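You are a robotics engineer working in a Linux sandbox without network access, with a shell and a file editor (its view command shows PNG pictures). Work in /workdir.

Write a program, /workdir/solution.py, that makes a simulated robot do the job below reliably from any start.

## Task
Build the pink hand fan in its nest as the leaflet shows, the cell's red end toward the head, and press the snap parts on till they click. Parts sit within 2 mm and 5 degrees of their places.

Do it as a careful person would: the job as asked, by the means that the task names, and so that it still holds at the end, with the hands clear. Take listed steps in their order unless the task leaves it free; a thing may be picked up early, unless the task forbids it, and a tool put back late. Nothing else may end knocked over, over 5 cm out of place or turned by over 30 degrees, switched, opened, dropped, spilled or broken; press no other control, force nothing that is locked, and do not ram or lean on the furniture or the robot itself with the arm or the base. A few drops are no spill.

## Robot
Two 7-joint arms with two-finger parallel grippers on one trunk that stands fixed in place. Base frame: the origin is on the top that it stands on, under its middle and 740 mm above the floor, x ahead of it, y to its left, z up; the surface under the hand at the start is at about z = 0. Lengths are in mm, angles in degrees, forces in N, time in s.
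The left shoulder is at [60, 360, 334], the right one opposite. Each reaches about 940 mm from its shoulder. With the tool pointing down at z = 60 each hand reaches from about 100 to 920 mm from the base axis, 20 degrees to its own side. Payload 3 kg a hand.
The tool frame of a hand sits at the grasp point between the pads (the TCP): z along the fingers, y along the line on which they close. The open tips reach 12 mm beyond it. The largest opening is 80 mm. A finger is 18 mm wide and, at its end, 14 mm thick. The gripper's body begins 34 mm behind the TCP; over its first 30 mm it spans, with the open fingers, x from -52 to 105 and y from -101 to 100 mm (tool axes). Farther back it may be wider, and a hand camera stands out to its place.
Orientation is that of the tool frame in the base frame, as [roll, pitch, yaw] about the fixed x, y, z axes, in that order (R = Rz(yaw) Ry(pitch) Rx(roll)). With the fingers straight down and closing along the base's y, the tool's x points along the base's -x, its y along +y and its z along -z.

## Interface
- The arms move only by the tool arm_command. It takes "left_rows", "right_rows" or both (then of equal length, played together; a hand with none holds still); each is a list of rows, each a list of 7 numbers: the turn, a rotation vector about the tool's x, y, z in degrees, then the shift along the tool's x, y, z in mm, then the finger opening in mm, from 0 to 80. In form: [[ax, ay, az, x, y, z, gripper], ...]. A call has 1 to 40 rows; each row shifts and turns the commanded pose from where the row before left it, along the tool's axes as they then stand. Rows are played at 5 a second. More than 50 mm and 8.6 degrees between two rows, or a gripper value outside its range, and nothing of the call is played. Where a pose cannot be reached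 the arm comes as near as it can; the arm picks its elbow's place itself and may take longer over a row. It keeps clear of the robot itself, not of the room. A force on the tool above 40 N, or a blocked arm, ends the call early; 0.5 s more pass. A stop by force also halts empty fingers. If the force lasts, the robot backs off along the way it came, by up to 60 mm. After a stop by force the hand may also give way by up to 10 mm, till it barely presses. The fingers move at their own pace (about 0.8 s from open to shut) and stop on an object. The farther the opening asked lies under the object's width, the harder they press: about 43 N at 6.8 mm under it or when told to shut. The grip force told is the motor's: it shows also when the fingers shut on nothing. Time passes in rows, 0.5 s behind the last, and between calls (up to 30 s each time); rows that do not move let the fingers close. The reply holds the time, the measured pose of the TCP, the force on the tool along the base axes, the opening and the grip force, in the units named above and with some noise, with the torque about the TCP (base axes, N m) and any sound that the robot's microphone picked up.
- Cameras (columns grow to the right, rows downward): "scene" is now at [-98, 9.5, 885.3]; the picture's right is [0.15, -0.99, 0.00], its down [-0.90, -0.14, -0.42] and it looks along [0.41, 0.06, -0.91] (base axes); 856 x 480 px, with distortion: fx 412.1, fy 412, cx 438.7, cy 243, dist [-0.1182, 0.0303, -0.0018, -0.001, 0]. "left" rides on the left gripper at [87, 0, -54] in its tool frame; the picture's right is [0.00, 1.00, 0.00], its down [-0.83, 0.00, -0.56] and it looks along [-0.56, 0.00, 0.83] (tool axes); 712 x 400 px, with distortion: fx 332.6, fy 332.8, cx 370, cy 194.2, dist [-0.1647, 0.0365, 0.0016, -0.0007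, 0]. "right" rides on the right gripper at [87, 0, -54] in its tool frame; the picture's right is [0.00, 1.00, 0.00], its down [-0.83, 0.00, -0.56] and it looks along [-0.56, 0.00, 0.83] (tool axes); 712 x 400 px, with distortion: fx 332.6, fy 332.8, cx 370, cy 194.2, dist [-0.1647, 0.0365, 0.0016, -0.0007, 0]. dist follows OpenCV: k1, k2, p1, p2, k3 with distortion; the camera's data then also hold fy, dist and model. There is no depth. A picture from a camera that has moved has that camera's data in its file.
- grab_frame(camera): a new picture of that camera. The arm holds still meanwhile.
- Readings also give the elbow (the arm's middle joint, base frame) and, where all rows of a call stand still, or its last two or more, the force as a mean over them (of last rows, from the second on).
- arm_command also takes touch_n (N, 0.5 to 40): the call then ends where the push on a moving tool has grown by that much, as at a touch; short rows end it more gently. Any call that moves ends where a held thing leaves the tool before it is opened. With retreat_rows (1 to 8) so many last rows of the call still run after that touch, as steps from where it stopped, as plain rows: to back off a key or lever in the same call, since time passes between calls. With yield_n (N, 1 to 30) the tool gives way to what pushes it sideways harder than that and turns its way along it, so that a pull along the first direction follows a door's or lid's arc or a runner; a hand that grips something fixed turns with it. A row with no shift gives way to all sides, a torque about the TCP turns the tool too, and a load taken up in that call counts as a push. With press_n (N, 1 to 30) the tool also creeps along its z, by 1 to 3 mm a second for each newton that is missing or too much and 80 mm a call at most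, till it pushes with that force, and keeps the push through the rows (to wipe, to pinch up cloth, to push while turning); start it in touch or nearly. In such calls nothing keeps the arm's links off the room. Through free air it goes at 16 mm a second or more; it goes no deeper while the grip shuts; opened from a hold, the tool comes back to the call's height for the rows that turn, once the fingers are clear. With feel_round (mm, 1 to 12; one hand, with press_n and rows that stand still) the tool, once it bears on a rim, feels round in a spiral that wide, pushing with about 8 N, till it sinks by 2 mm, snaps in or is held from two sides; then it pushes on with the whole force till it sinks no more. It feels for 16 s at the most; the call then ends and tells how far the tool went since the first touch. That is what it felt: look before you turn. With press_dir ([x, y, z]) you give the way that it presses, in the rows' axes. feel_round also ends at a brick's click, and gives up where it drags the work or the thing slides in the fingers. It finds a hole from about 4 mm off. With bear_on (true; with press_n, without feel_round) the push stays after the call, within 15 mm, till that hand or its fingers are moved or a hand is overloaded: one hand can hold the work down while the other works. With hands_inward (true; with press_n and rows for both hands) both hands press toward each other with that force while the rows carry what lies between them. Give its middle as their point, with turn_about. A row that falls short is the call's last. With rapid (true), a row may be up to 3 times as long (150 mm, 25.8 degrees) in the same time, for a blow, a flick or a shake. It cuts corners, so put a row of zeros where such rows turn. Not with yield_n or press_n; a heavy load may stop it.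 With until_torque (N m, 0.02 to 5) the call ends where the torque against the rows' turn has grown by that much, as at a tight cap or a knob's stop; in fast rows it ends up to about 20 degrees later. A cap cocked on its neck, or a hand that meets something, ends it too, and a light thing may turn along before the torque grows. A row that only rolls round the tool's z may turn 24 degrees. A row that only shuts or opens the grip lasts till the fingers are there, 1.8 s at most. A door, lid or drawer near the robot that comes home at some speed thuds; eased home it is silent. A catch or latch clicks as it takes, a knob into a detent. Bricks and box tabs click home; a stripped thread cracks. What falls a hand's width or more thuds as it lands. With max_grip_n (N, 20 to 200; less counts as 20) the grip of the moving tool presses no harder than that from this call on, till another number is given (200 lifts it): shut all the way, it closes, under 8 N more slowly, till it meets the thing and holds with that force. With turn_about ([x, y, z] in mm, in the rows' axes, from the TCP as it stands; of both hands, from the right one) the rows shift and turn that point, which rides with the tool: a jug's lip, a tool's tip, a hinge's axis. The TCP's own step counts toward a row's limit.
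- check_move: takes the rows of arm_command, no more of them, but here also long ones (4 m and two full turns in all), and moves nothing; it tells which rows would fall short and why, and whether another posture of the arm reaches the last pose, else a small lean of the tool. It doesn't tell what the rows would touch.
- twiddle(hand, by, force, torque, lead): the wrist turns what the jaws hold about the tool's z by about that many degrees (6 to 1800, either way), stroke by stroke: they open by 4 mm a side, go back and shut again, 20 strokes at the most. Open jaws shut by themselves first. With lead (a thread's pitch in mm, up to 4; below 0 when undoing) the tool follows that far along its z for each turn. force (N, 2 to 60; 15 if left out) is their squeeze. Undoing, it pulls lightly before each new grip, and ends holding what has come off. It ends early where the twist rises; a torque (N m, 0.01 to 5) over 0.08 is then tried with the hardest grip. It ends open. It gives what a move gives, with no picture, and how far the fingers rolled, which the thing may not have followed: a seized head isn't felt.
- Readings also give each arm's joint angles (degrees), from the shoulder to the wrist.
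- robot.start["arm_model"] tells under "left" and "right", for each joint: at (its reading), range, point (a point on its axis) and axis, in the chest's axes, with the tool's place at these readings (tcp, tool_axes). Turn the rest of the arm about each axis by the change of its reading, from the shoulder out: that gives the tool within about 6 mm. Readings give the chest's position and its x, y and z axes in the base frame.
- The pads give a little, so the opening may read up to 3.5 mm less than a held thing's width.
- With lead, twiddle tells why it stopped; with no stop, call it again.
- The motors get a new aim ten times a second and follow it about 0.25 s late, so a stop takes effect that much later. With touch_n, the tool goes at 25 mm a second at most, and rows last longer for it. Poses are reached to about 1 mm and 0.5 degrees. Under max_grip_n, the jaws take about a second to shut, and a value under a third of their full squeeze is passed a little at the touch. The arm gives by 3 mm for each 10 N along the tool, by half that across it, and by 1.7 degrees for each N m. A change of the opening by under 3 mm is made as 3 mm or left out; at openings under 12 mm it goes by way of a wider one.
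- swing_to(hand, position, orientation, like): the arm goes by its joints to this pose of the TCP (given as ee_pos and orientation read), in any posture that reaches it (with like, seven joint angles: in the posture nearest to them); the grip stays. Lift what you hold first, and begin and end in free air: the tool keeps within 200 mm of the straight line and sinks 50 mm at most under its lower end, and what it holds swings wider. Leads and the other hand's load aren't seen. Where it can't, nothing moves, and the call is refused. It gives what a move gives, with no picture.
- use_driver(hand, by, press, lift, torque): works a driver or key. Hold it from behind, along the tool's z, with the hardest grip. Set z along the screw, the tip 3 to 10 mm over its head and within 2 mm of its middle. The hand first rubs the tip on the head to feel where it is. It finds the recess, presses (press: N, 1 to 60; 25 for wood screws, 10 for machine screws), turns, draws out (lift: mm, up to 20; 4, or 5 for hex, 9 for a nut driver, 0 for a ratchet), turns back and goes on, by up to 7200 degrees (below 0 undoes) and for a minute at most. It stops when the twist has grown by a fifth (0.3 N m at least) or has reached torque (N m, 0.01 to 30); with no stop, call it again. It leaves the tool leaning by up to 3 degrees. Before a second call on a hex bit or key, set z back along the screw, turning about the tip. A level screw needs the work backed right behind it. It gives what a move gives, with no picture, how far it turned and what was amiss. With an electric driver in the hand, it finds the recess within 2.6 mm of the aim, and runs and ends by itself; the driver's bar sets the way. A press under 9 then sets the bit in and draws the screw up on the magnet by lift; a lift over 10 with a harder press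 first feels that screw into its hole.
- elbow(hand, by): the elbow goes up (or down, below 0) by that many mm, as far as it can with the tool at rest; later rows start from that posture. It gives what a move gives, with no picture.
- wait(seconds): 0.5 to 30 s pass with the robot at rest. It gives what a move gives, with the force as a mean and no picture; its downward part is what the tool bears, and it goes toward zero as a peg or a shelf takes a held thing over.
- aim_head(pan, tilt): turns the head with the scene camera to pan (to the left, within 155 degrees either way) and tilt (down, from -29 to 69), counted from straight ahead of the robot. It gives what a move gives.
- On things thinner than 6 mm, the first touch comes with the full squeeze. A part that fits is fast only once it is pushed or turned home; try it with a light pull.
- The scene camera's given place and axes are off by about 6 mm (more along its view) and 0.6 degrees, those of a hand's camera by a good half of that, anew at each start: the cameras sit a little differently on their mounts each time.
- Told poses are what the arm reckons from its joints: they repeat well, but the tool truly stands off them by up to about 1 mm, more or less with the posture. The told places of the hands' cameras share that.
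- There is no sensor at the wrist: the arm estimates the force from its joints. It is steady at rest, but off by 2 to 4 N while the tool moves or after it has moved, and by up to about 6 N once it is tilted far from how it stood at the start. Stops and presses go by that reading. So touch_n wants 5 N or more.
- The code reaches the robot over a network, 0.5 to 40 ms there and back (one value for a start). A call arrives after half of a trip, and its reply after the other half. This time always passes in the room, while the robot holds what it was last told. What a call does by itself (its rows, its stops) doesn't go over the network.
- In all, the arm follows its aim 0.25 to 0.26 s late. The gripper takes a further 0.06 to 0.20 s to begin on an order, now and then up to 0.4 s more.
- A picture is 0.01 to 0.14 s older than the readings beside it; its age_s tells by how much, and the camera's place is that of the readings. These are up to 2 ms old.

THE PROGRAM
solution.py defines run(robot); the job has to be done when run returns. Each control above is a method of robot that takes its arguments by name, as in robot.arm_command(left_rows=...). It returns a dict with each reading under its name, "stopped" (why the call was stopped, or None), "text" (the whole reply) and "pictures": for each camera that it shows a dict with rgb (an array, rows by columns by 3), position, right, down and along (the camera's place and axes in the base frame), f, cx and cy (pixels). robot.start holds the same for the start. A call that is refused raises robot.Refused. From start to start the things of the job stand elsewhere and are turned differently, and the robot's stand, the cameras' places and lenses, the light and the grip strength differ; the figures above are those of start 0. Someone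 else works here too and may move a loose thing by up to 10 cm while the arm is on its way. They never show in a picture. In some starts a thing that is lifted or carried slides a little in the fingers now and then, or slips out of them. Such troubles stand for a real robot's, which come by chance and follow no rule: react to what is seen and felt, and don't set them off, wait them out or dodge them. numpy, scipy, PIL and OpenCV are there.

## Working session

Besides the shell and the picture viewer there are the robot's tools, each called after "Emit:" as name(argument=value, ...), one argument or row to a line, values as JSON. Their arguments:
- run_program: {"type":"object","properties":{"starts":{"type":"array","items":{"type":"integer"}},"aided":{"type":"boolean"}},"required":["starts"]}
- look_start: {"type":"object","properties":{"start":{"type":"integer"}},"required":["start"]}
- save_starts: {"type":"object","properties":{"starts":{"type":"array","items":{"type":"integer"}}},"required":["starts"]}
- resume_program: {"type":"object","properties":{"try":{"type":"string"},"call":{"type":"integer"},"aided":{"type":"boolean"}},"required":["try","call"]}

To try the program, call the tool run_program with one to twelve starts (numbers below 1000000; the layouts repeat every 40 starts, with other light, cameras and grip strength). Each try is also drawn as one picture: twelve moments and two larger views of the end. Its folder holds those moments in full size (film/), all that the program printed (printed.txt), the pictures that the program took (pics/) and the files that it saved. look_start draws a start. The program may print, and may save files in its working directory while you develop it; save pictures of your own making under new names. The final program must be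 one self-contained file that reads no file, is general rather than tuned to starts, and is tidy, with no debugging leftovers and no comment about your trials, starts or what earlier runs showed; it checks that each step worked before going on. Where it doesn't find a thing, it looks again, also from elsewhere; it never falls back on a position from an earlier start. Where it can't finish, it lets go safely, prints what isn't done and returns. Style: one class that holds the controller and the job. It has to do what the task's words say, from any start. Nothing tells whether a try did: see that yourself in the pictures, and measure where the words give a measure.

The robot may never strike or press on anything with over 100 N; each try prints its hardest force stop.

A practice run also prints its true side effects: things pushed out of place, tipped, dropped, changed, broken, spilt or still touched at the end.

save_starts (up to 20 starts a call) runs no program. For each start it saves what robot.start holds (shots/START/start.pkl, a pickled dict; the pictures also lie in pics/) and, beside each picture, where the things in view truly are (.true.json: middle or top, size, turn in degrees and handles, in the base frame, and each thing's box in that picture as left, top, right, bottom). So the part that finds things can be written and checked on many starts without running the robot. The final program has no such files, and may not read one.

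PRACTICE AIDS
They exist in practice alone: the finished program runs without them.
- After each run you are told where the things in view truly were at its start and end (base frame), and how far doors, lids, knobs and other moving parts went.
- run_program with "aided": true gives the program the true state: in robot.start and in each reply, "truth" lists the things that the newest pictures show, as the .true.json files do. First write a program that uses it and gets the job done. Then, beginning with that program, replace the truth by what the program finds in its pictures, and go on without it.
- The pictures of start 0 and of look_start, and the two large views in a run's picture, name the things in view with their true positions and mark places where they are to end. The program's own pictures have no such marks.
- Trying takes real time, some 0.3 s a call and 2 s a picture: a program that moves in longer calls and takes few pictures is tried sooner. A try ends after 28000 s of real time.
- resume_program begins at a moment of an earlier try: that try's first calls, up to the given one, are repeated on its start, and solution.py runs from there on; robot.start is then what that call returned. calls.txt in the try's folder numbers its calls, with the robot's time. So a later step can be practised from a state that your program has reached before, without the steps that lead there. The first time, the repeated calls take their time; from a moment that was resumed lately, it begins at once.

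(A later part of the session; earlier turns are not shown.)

View /workdir/pics/m0.png

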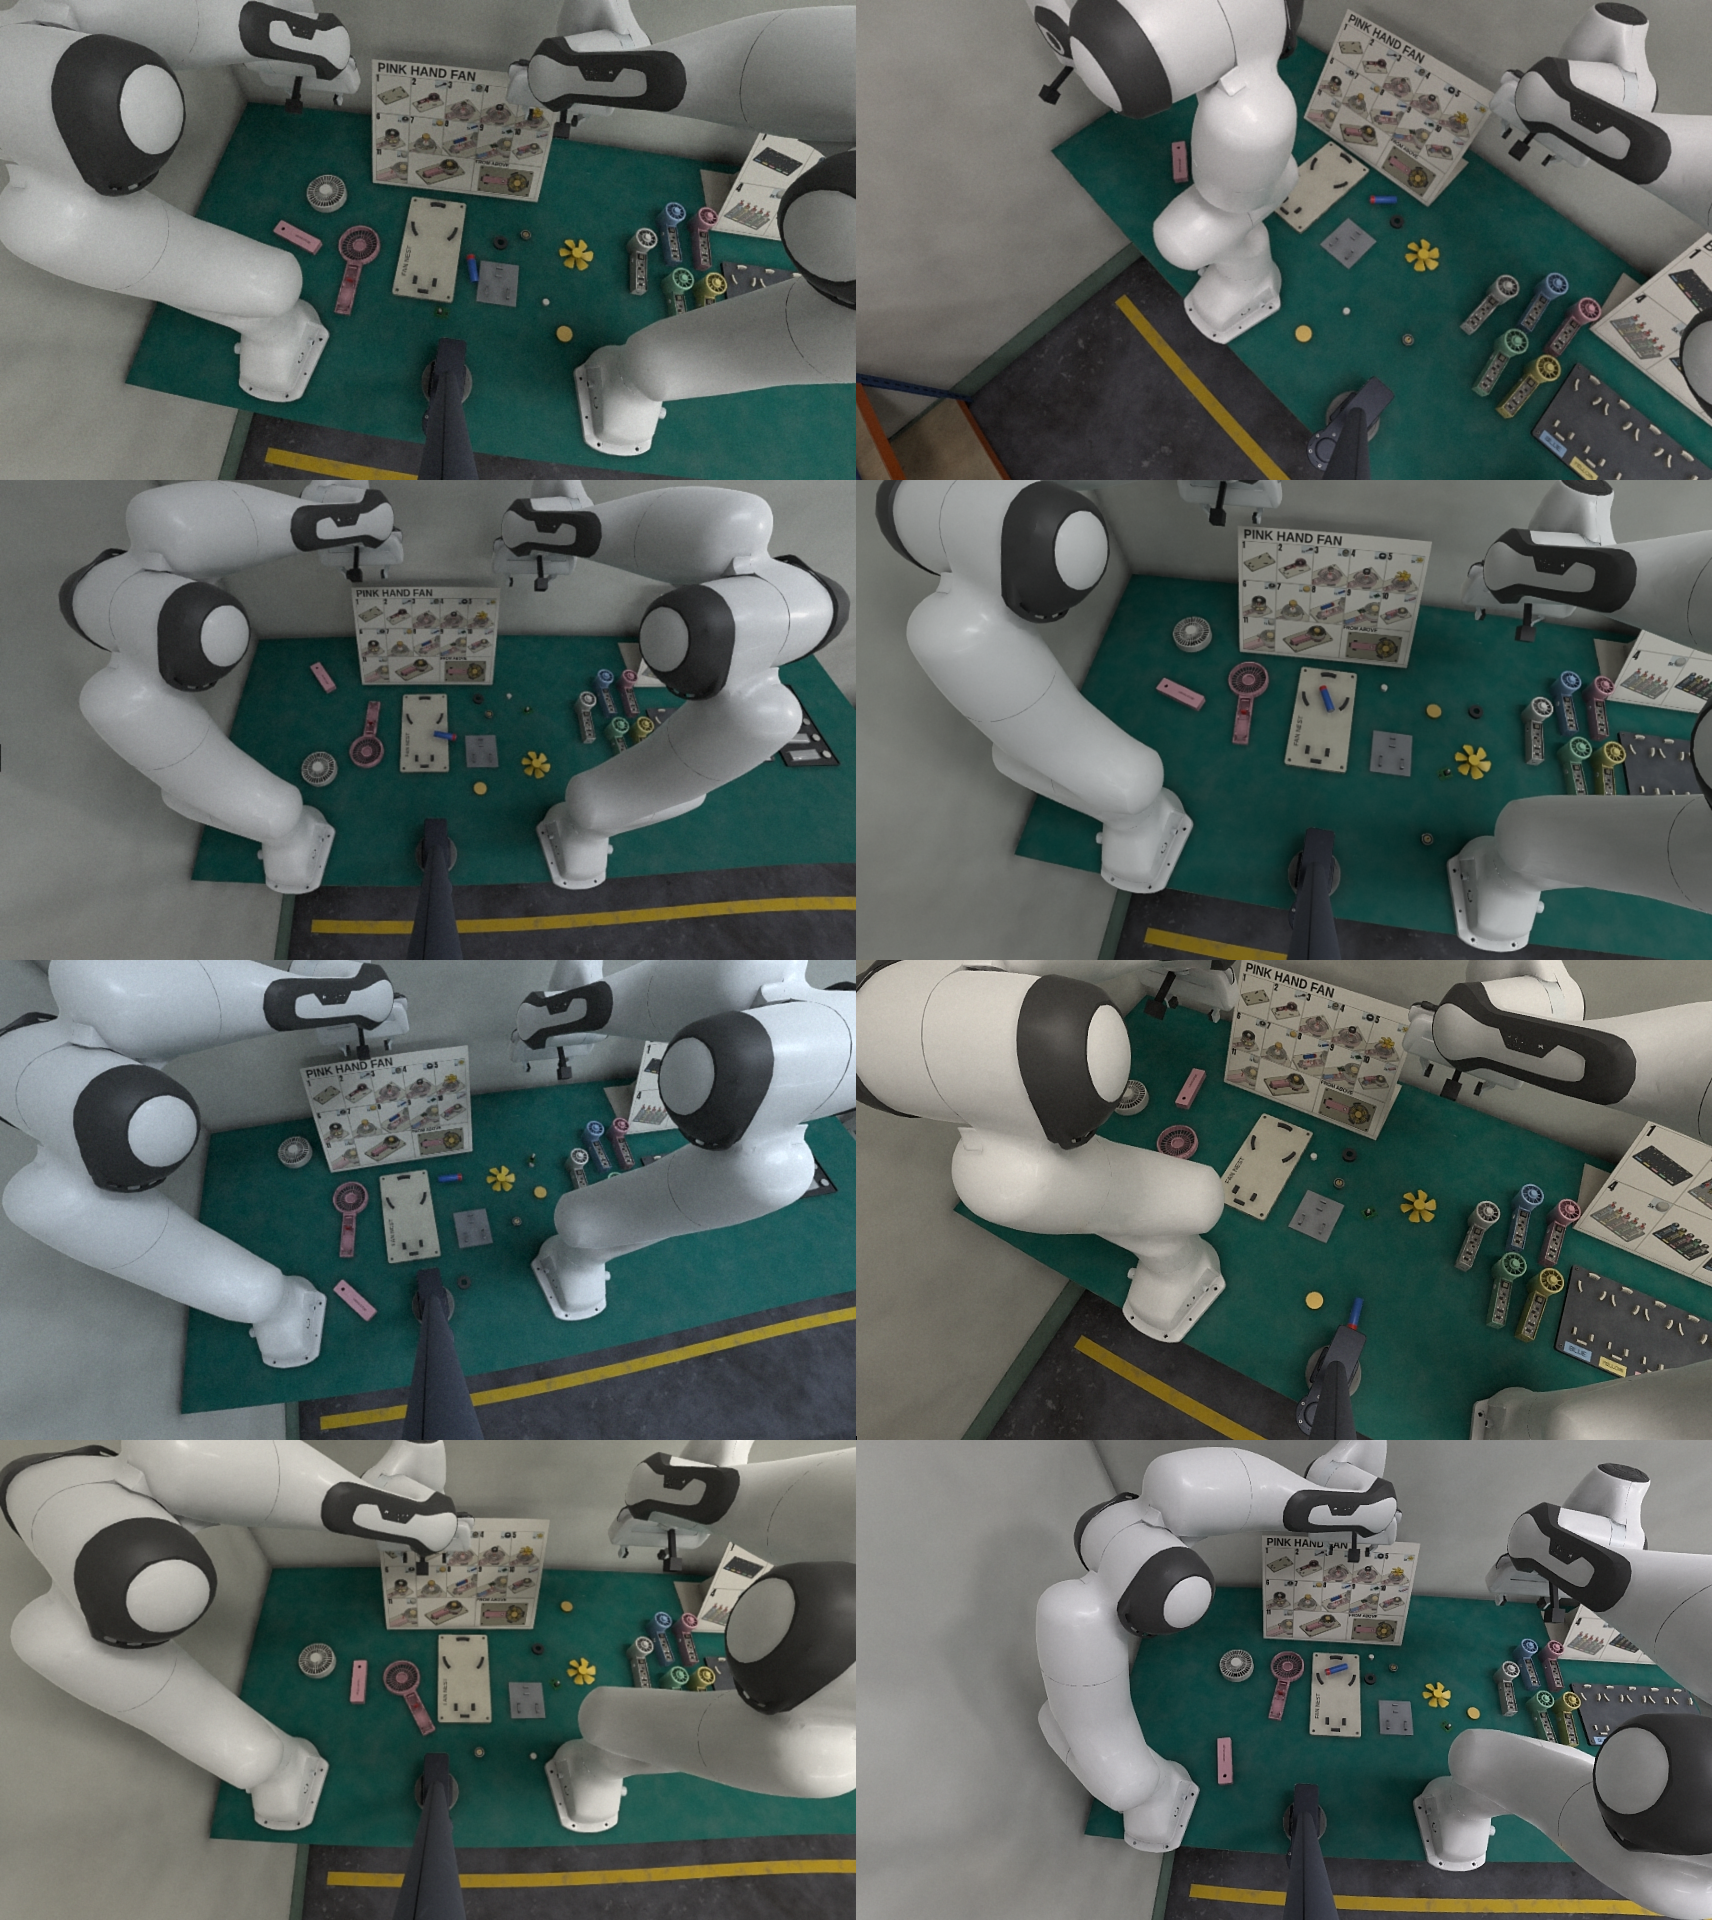

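View /workdir/pics/m1.png

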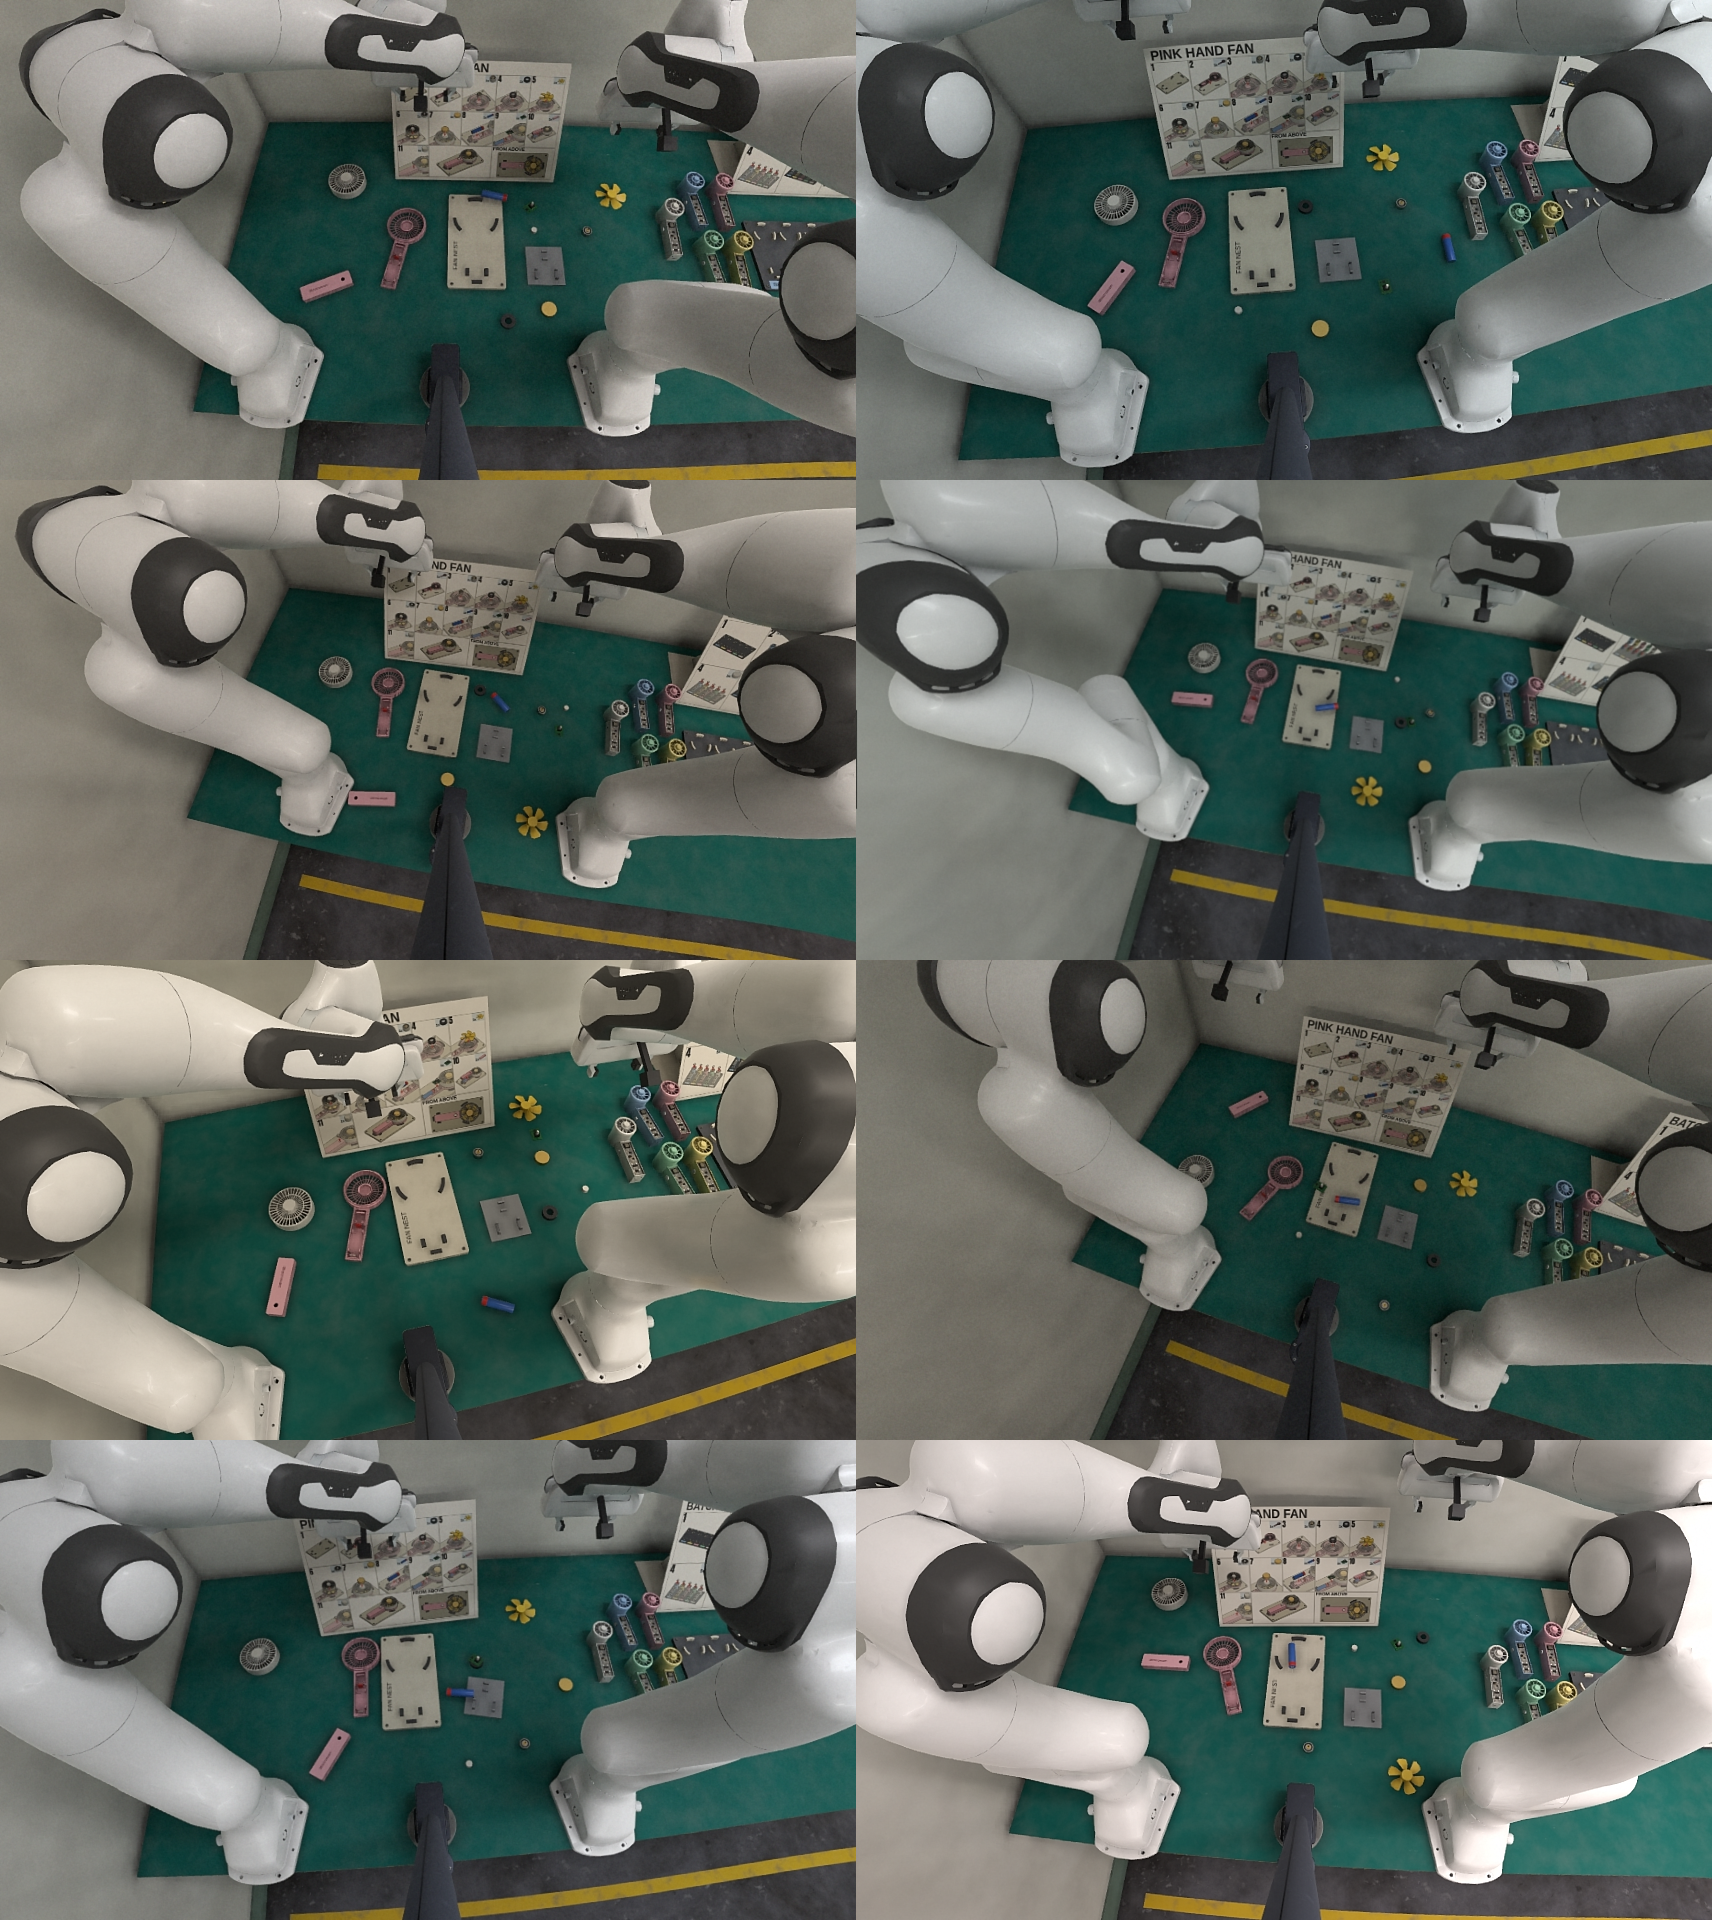

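View /workdir/pics/m2.png

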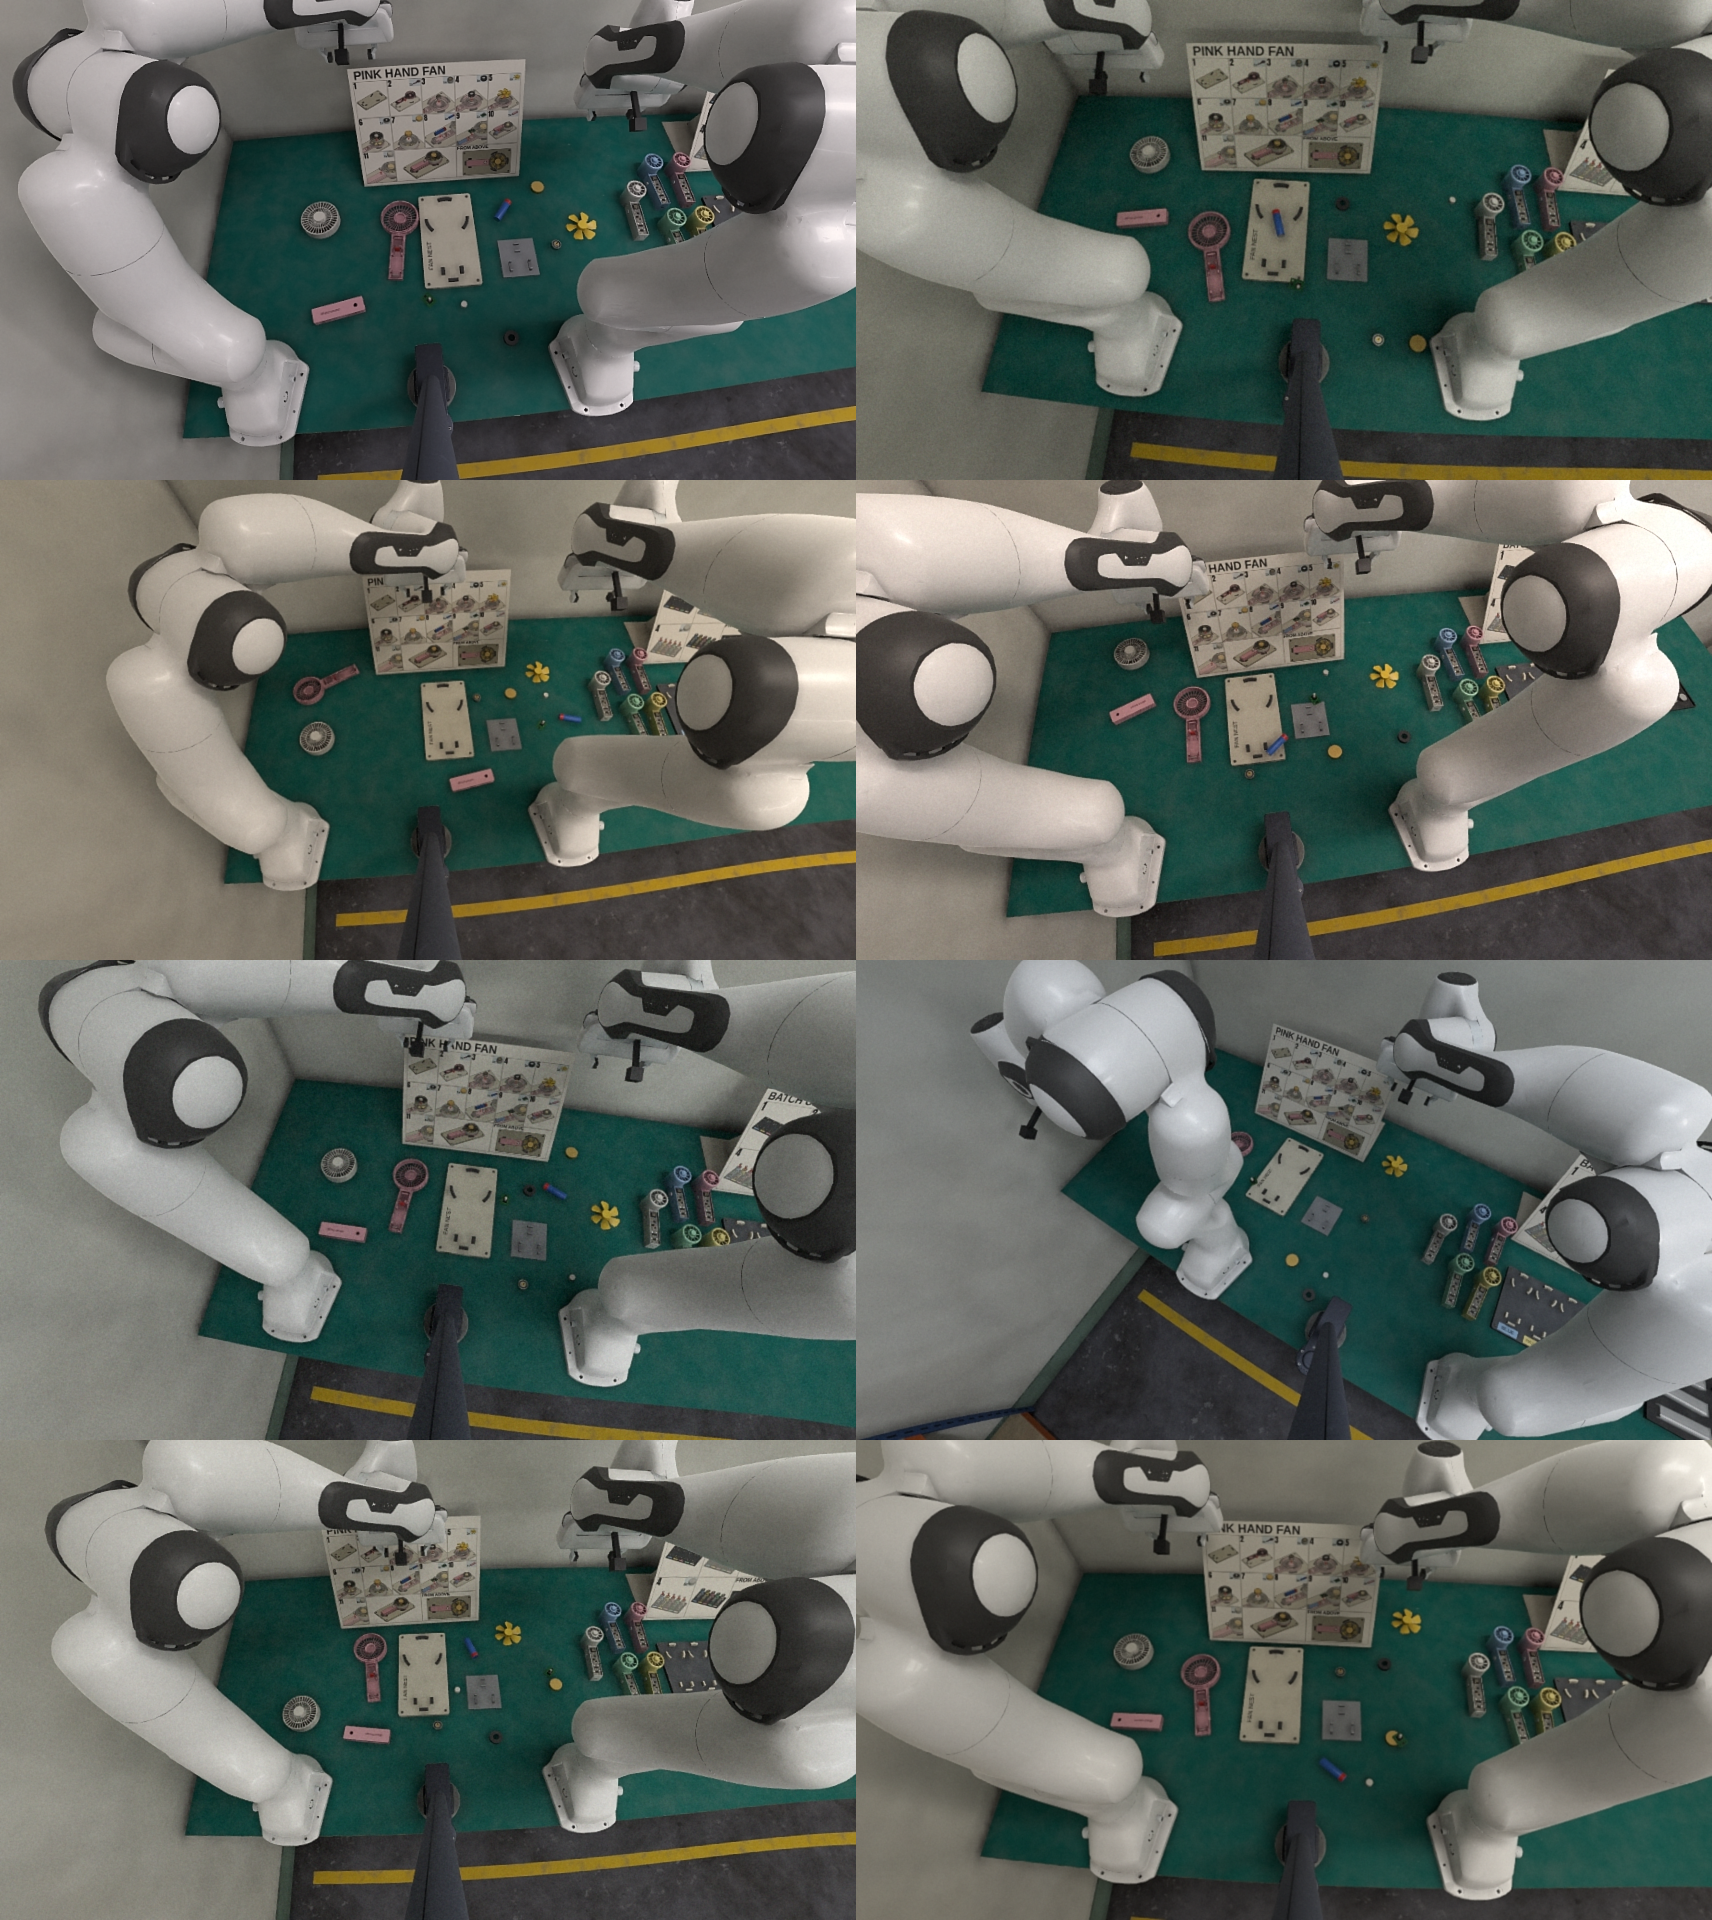

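View /workdir/pics/m3.png

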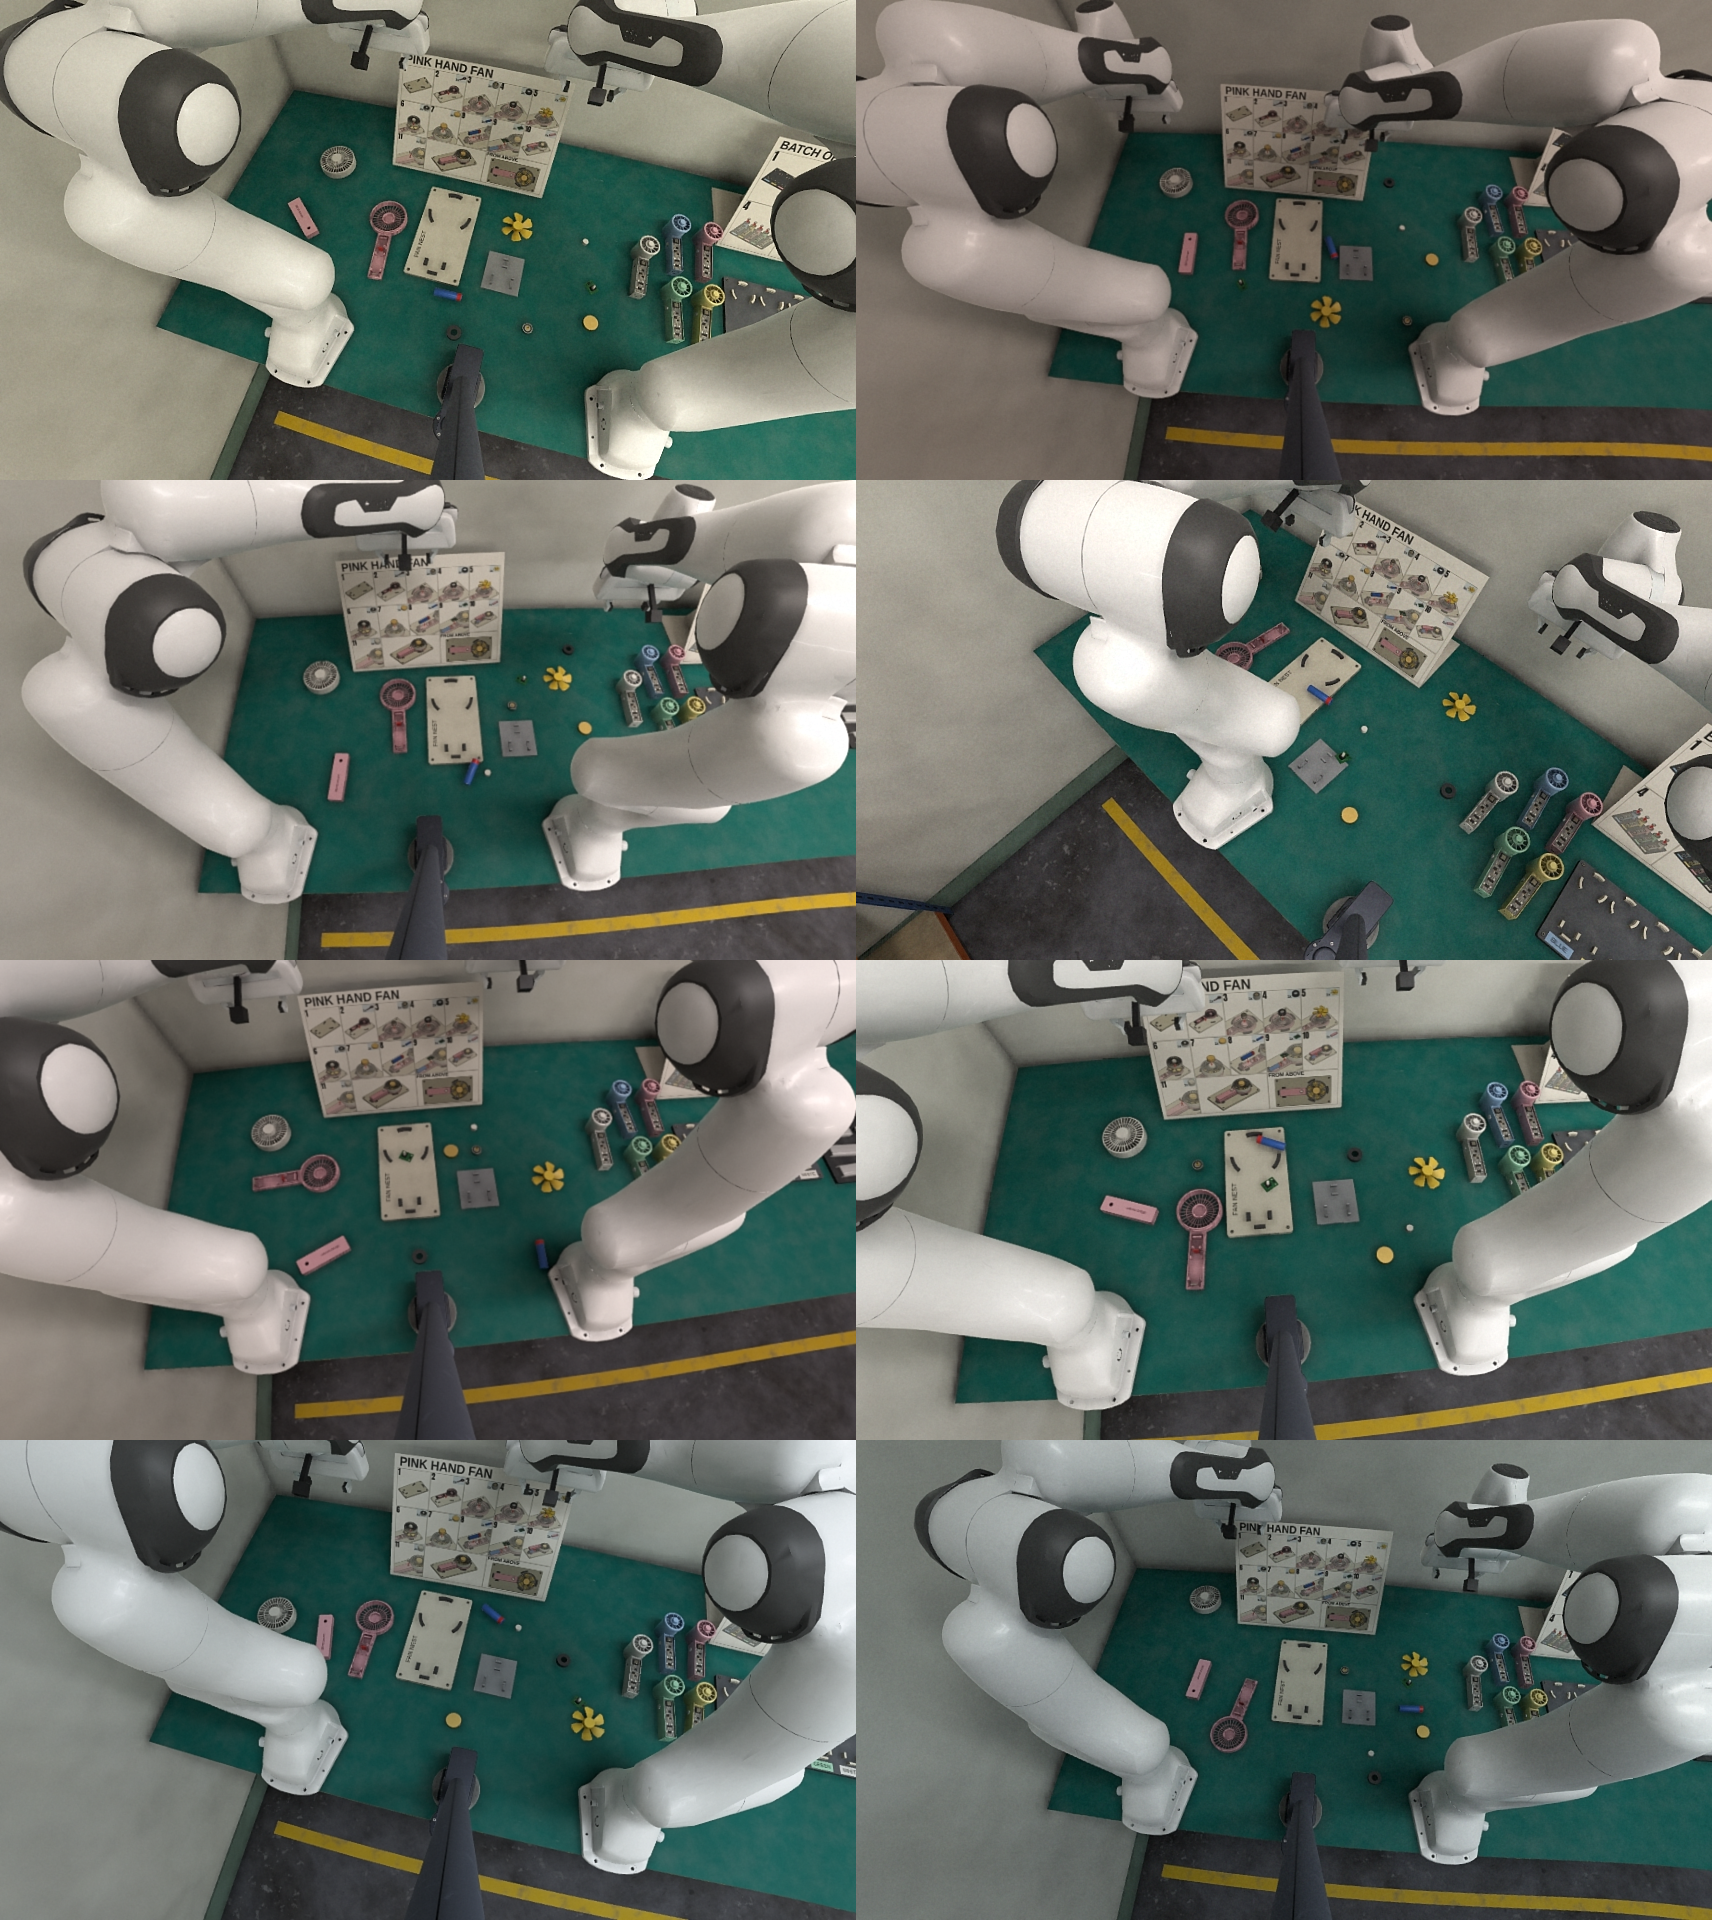

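View /workdir/pics/m4.png

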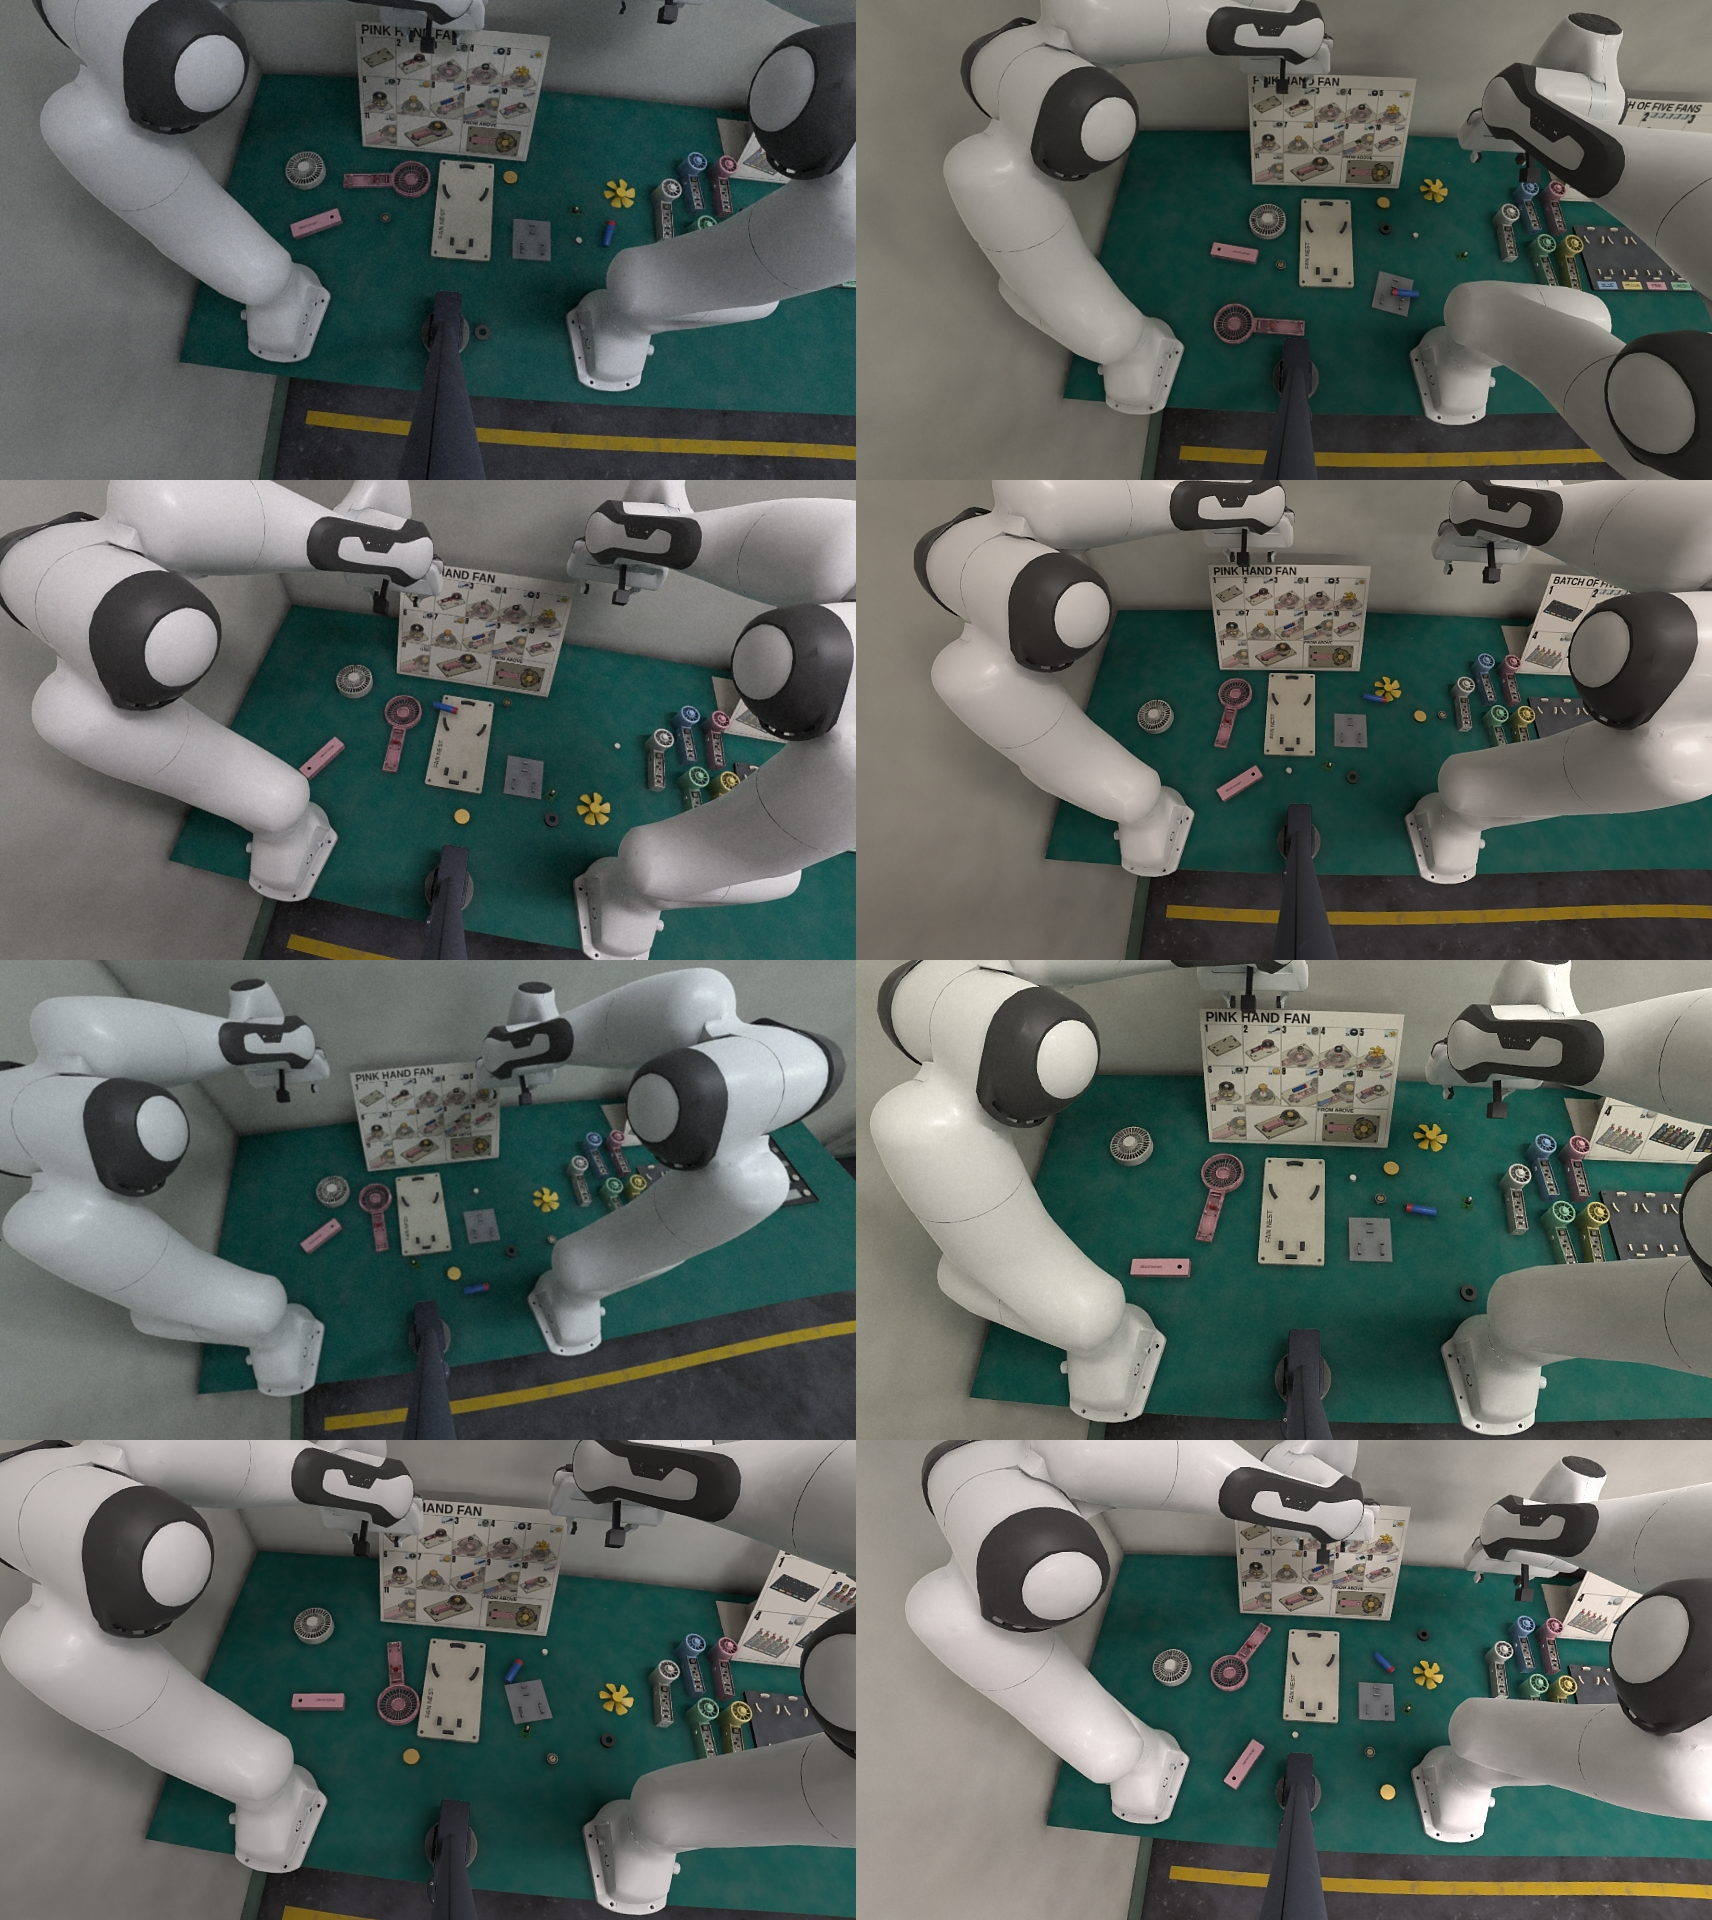

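```bash
mkdir -p /workdir/dev && cd /workdir && cat > dev/base.py <<'EOF'
import numpy as np, cv2, pickle, json
from scipy.spatial.transform import Rotation as Rot

def down(yaw=0.0, pitch=0.0):
    """tool down; yaw 0: camera on the robot's side. pitch>0 tips the fingers forward (away from camera)"""
    return Rot.from_euler('z', yaw, degrees=True).as_matrix() @ np.diag([-1.,1,-1]) @ Rot.from_euler('y', -pitch, degrees=True).as_matrix()

class B:
    def __init__(s, robot):
        s.r = robot; s.last = robot.start; s.grip = {'left':80,'right':80}; s.shots=[]
        s.truth={}
        s.note(robot.start)
    def note(s, rep):
        s.last = rep
        for t in rep.get('truth', []) or []:
            s.truth[t['name']] = t
        return rep
    def pose(s, h):
        return np.array(s.last[h+'_ee_pos'], float), Rot.from_euler('xyz', s.last[h+'_orientation'], degrees=True).as_matrix()
    def rows(s, h, p, R, grip=None, step=40., turn=8.):
        p0, R0 = s.pose(h)
        if R is None: R = R0
        if grip is not None: s.grip[h] = grip
        rv = Rot.from_matrix(R0.T @ R).as_rotvec(degrees=True)
        n = max(1, int(np.ceil(max(np.linalg.norm(np.array(p)-p0)/step, np.linalg.norm(rv)/turn))))
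        out = []
        for i in range(n):
            Ri = R0 @ Rot.from_rotvec(rv*i/n, degrees=True).as_matrix()
            out.append([*map(float, rv/n), *map(float, Ri.T @ (np.array(p)-p0)/n), float(s.grip[h])])
        return out
    def move(s, h, p, R=None, grip=None, step=40., turn=8., **kw):
        rows = s.rows(h, p, R, grip, step, turn)
        for i in range(0, len(rows), 40):
            rep = s.note(s.r.arm_command(**{h+'_rows': rows[i:i+40]}, **kw))
            if rep['stopped']: break
        q, Q = s.pose(h)
        print('move', h, np.round(p,1), 'err', np.round(q-p,1), 'ang', None if R is None else round(np.degrees(Rot.from_matrix(Q.T@R).magnitude()),2), 'F', rep[h+'_force'], 'w', rep[h+'_grip_width'], rep['stopped'], 't', rep['time'], rep.get('sound'), list(rep.get('pictures',{})))
        return rep
    def snap(s, cam, tag):
        rep = s.note(s.r.grab_frame(camera=cam))
        d = {k:v for k,v in rep.items() if k!='pictures'}
        d['pic'] = rep['pictures'][cam]; d['tag']=tag; d['cam']=cam
        s.shots.append(d)
        return d['pic']
    def save(s):
        pickle.dump(s.shots, open('shots.pkl','wb'))
    def view(s, h, target, dist, yaw=0, pitch=0, **kw):
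        R = down(yaw, pitch)
        al = R @ np.array([-0.5624,0,0.8268])
        p = np.array(target,float) - al*dist - R @ np.array([87,0,-54.])
        return s.move(h, p, R, **kw)
EOF
cat > dev/e1.py <<'EOF'
def run(robot):
    b = B(robot)
    print(robot.start.keys()); print(dir(robot))
    b.move('left', [400,358,330], down())
    rep=b.move('right', [400,-134,330], down())
    print(rep['text'])
    b.move('right', [330,0,300], down(0,20))
    for z in (195,120,60):
        for y in (170,47,-80):
            x = 464+z*0.364
            pit = 36 if z>100 else 20
            b.view('right', [x,y,z], 165, 0, pit)
            b.snap('right', f'leaf{z}_{y}')
    b.move('right', [330,-60,200], down())
    for tgt in ([310,75,10],[262,-23,9],[238,-85,9],[340,-82,5],[367,-139,13],[338,-265,7],[208,-196,5]):
        b.view('right', tgt, 190 if tgt[0]==310 else 135, 0, 0)
        b.snap('right', 'part')
    b.move('right', [350,-250,250], down())
    b.move('left', [350,300,200], down())
    for tgt in ([275,248,10],[170,248,10],[277,399,9],[406,361,20]):
        b.view('left', tgt, 150, 0, 0)
        b.snap('left', 'part')
    b.save()
EOF
cat dev/base.py dev/e1.py > solution.py
```

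```text
(no output)
```

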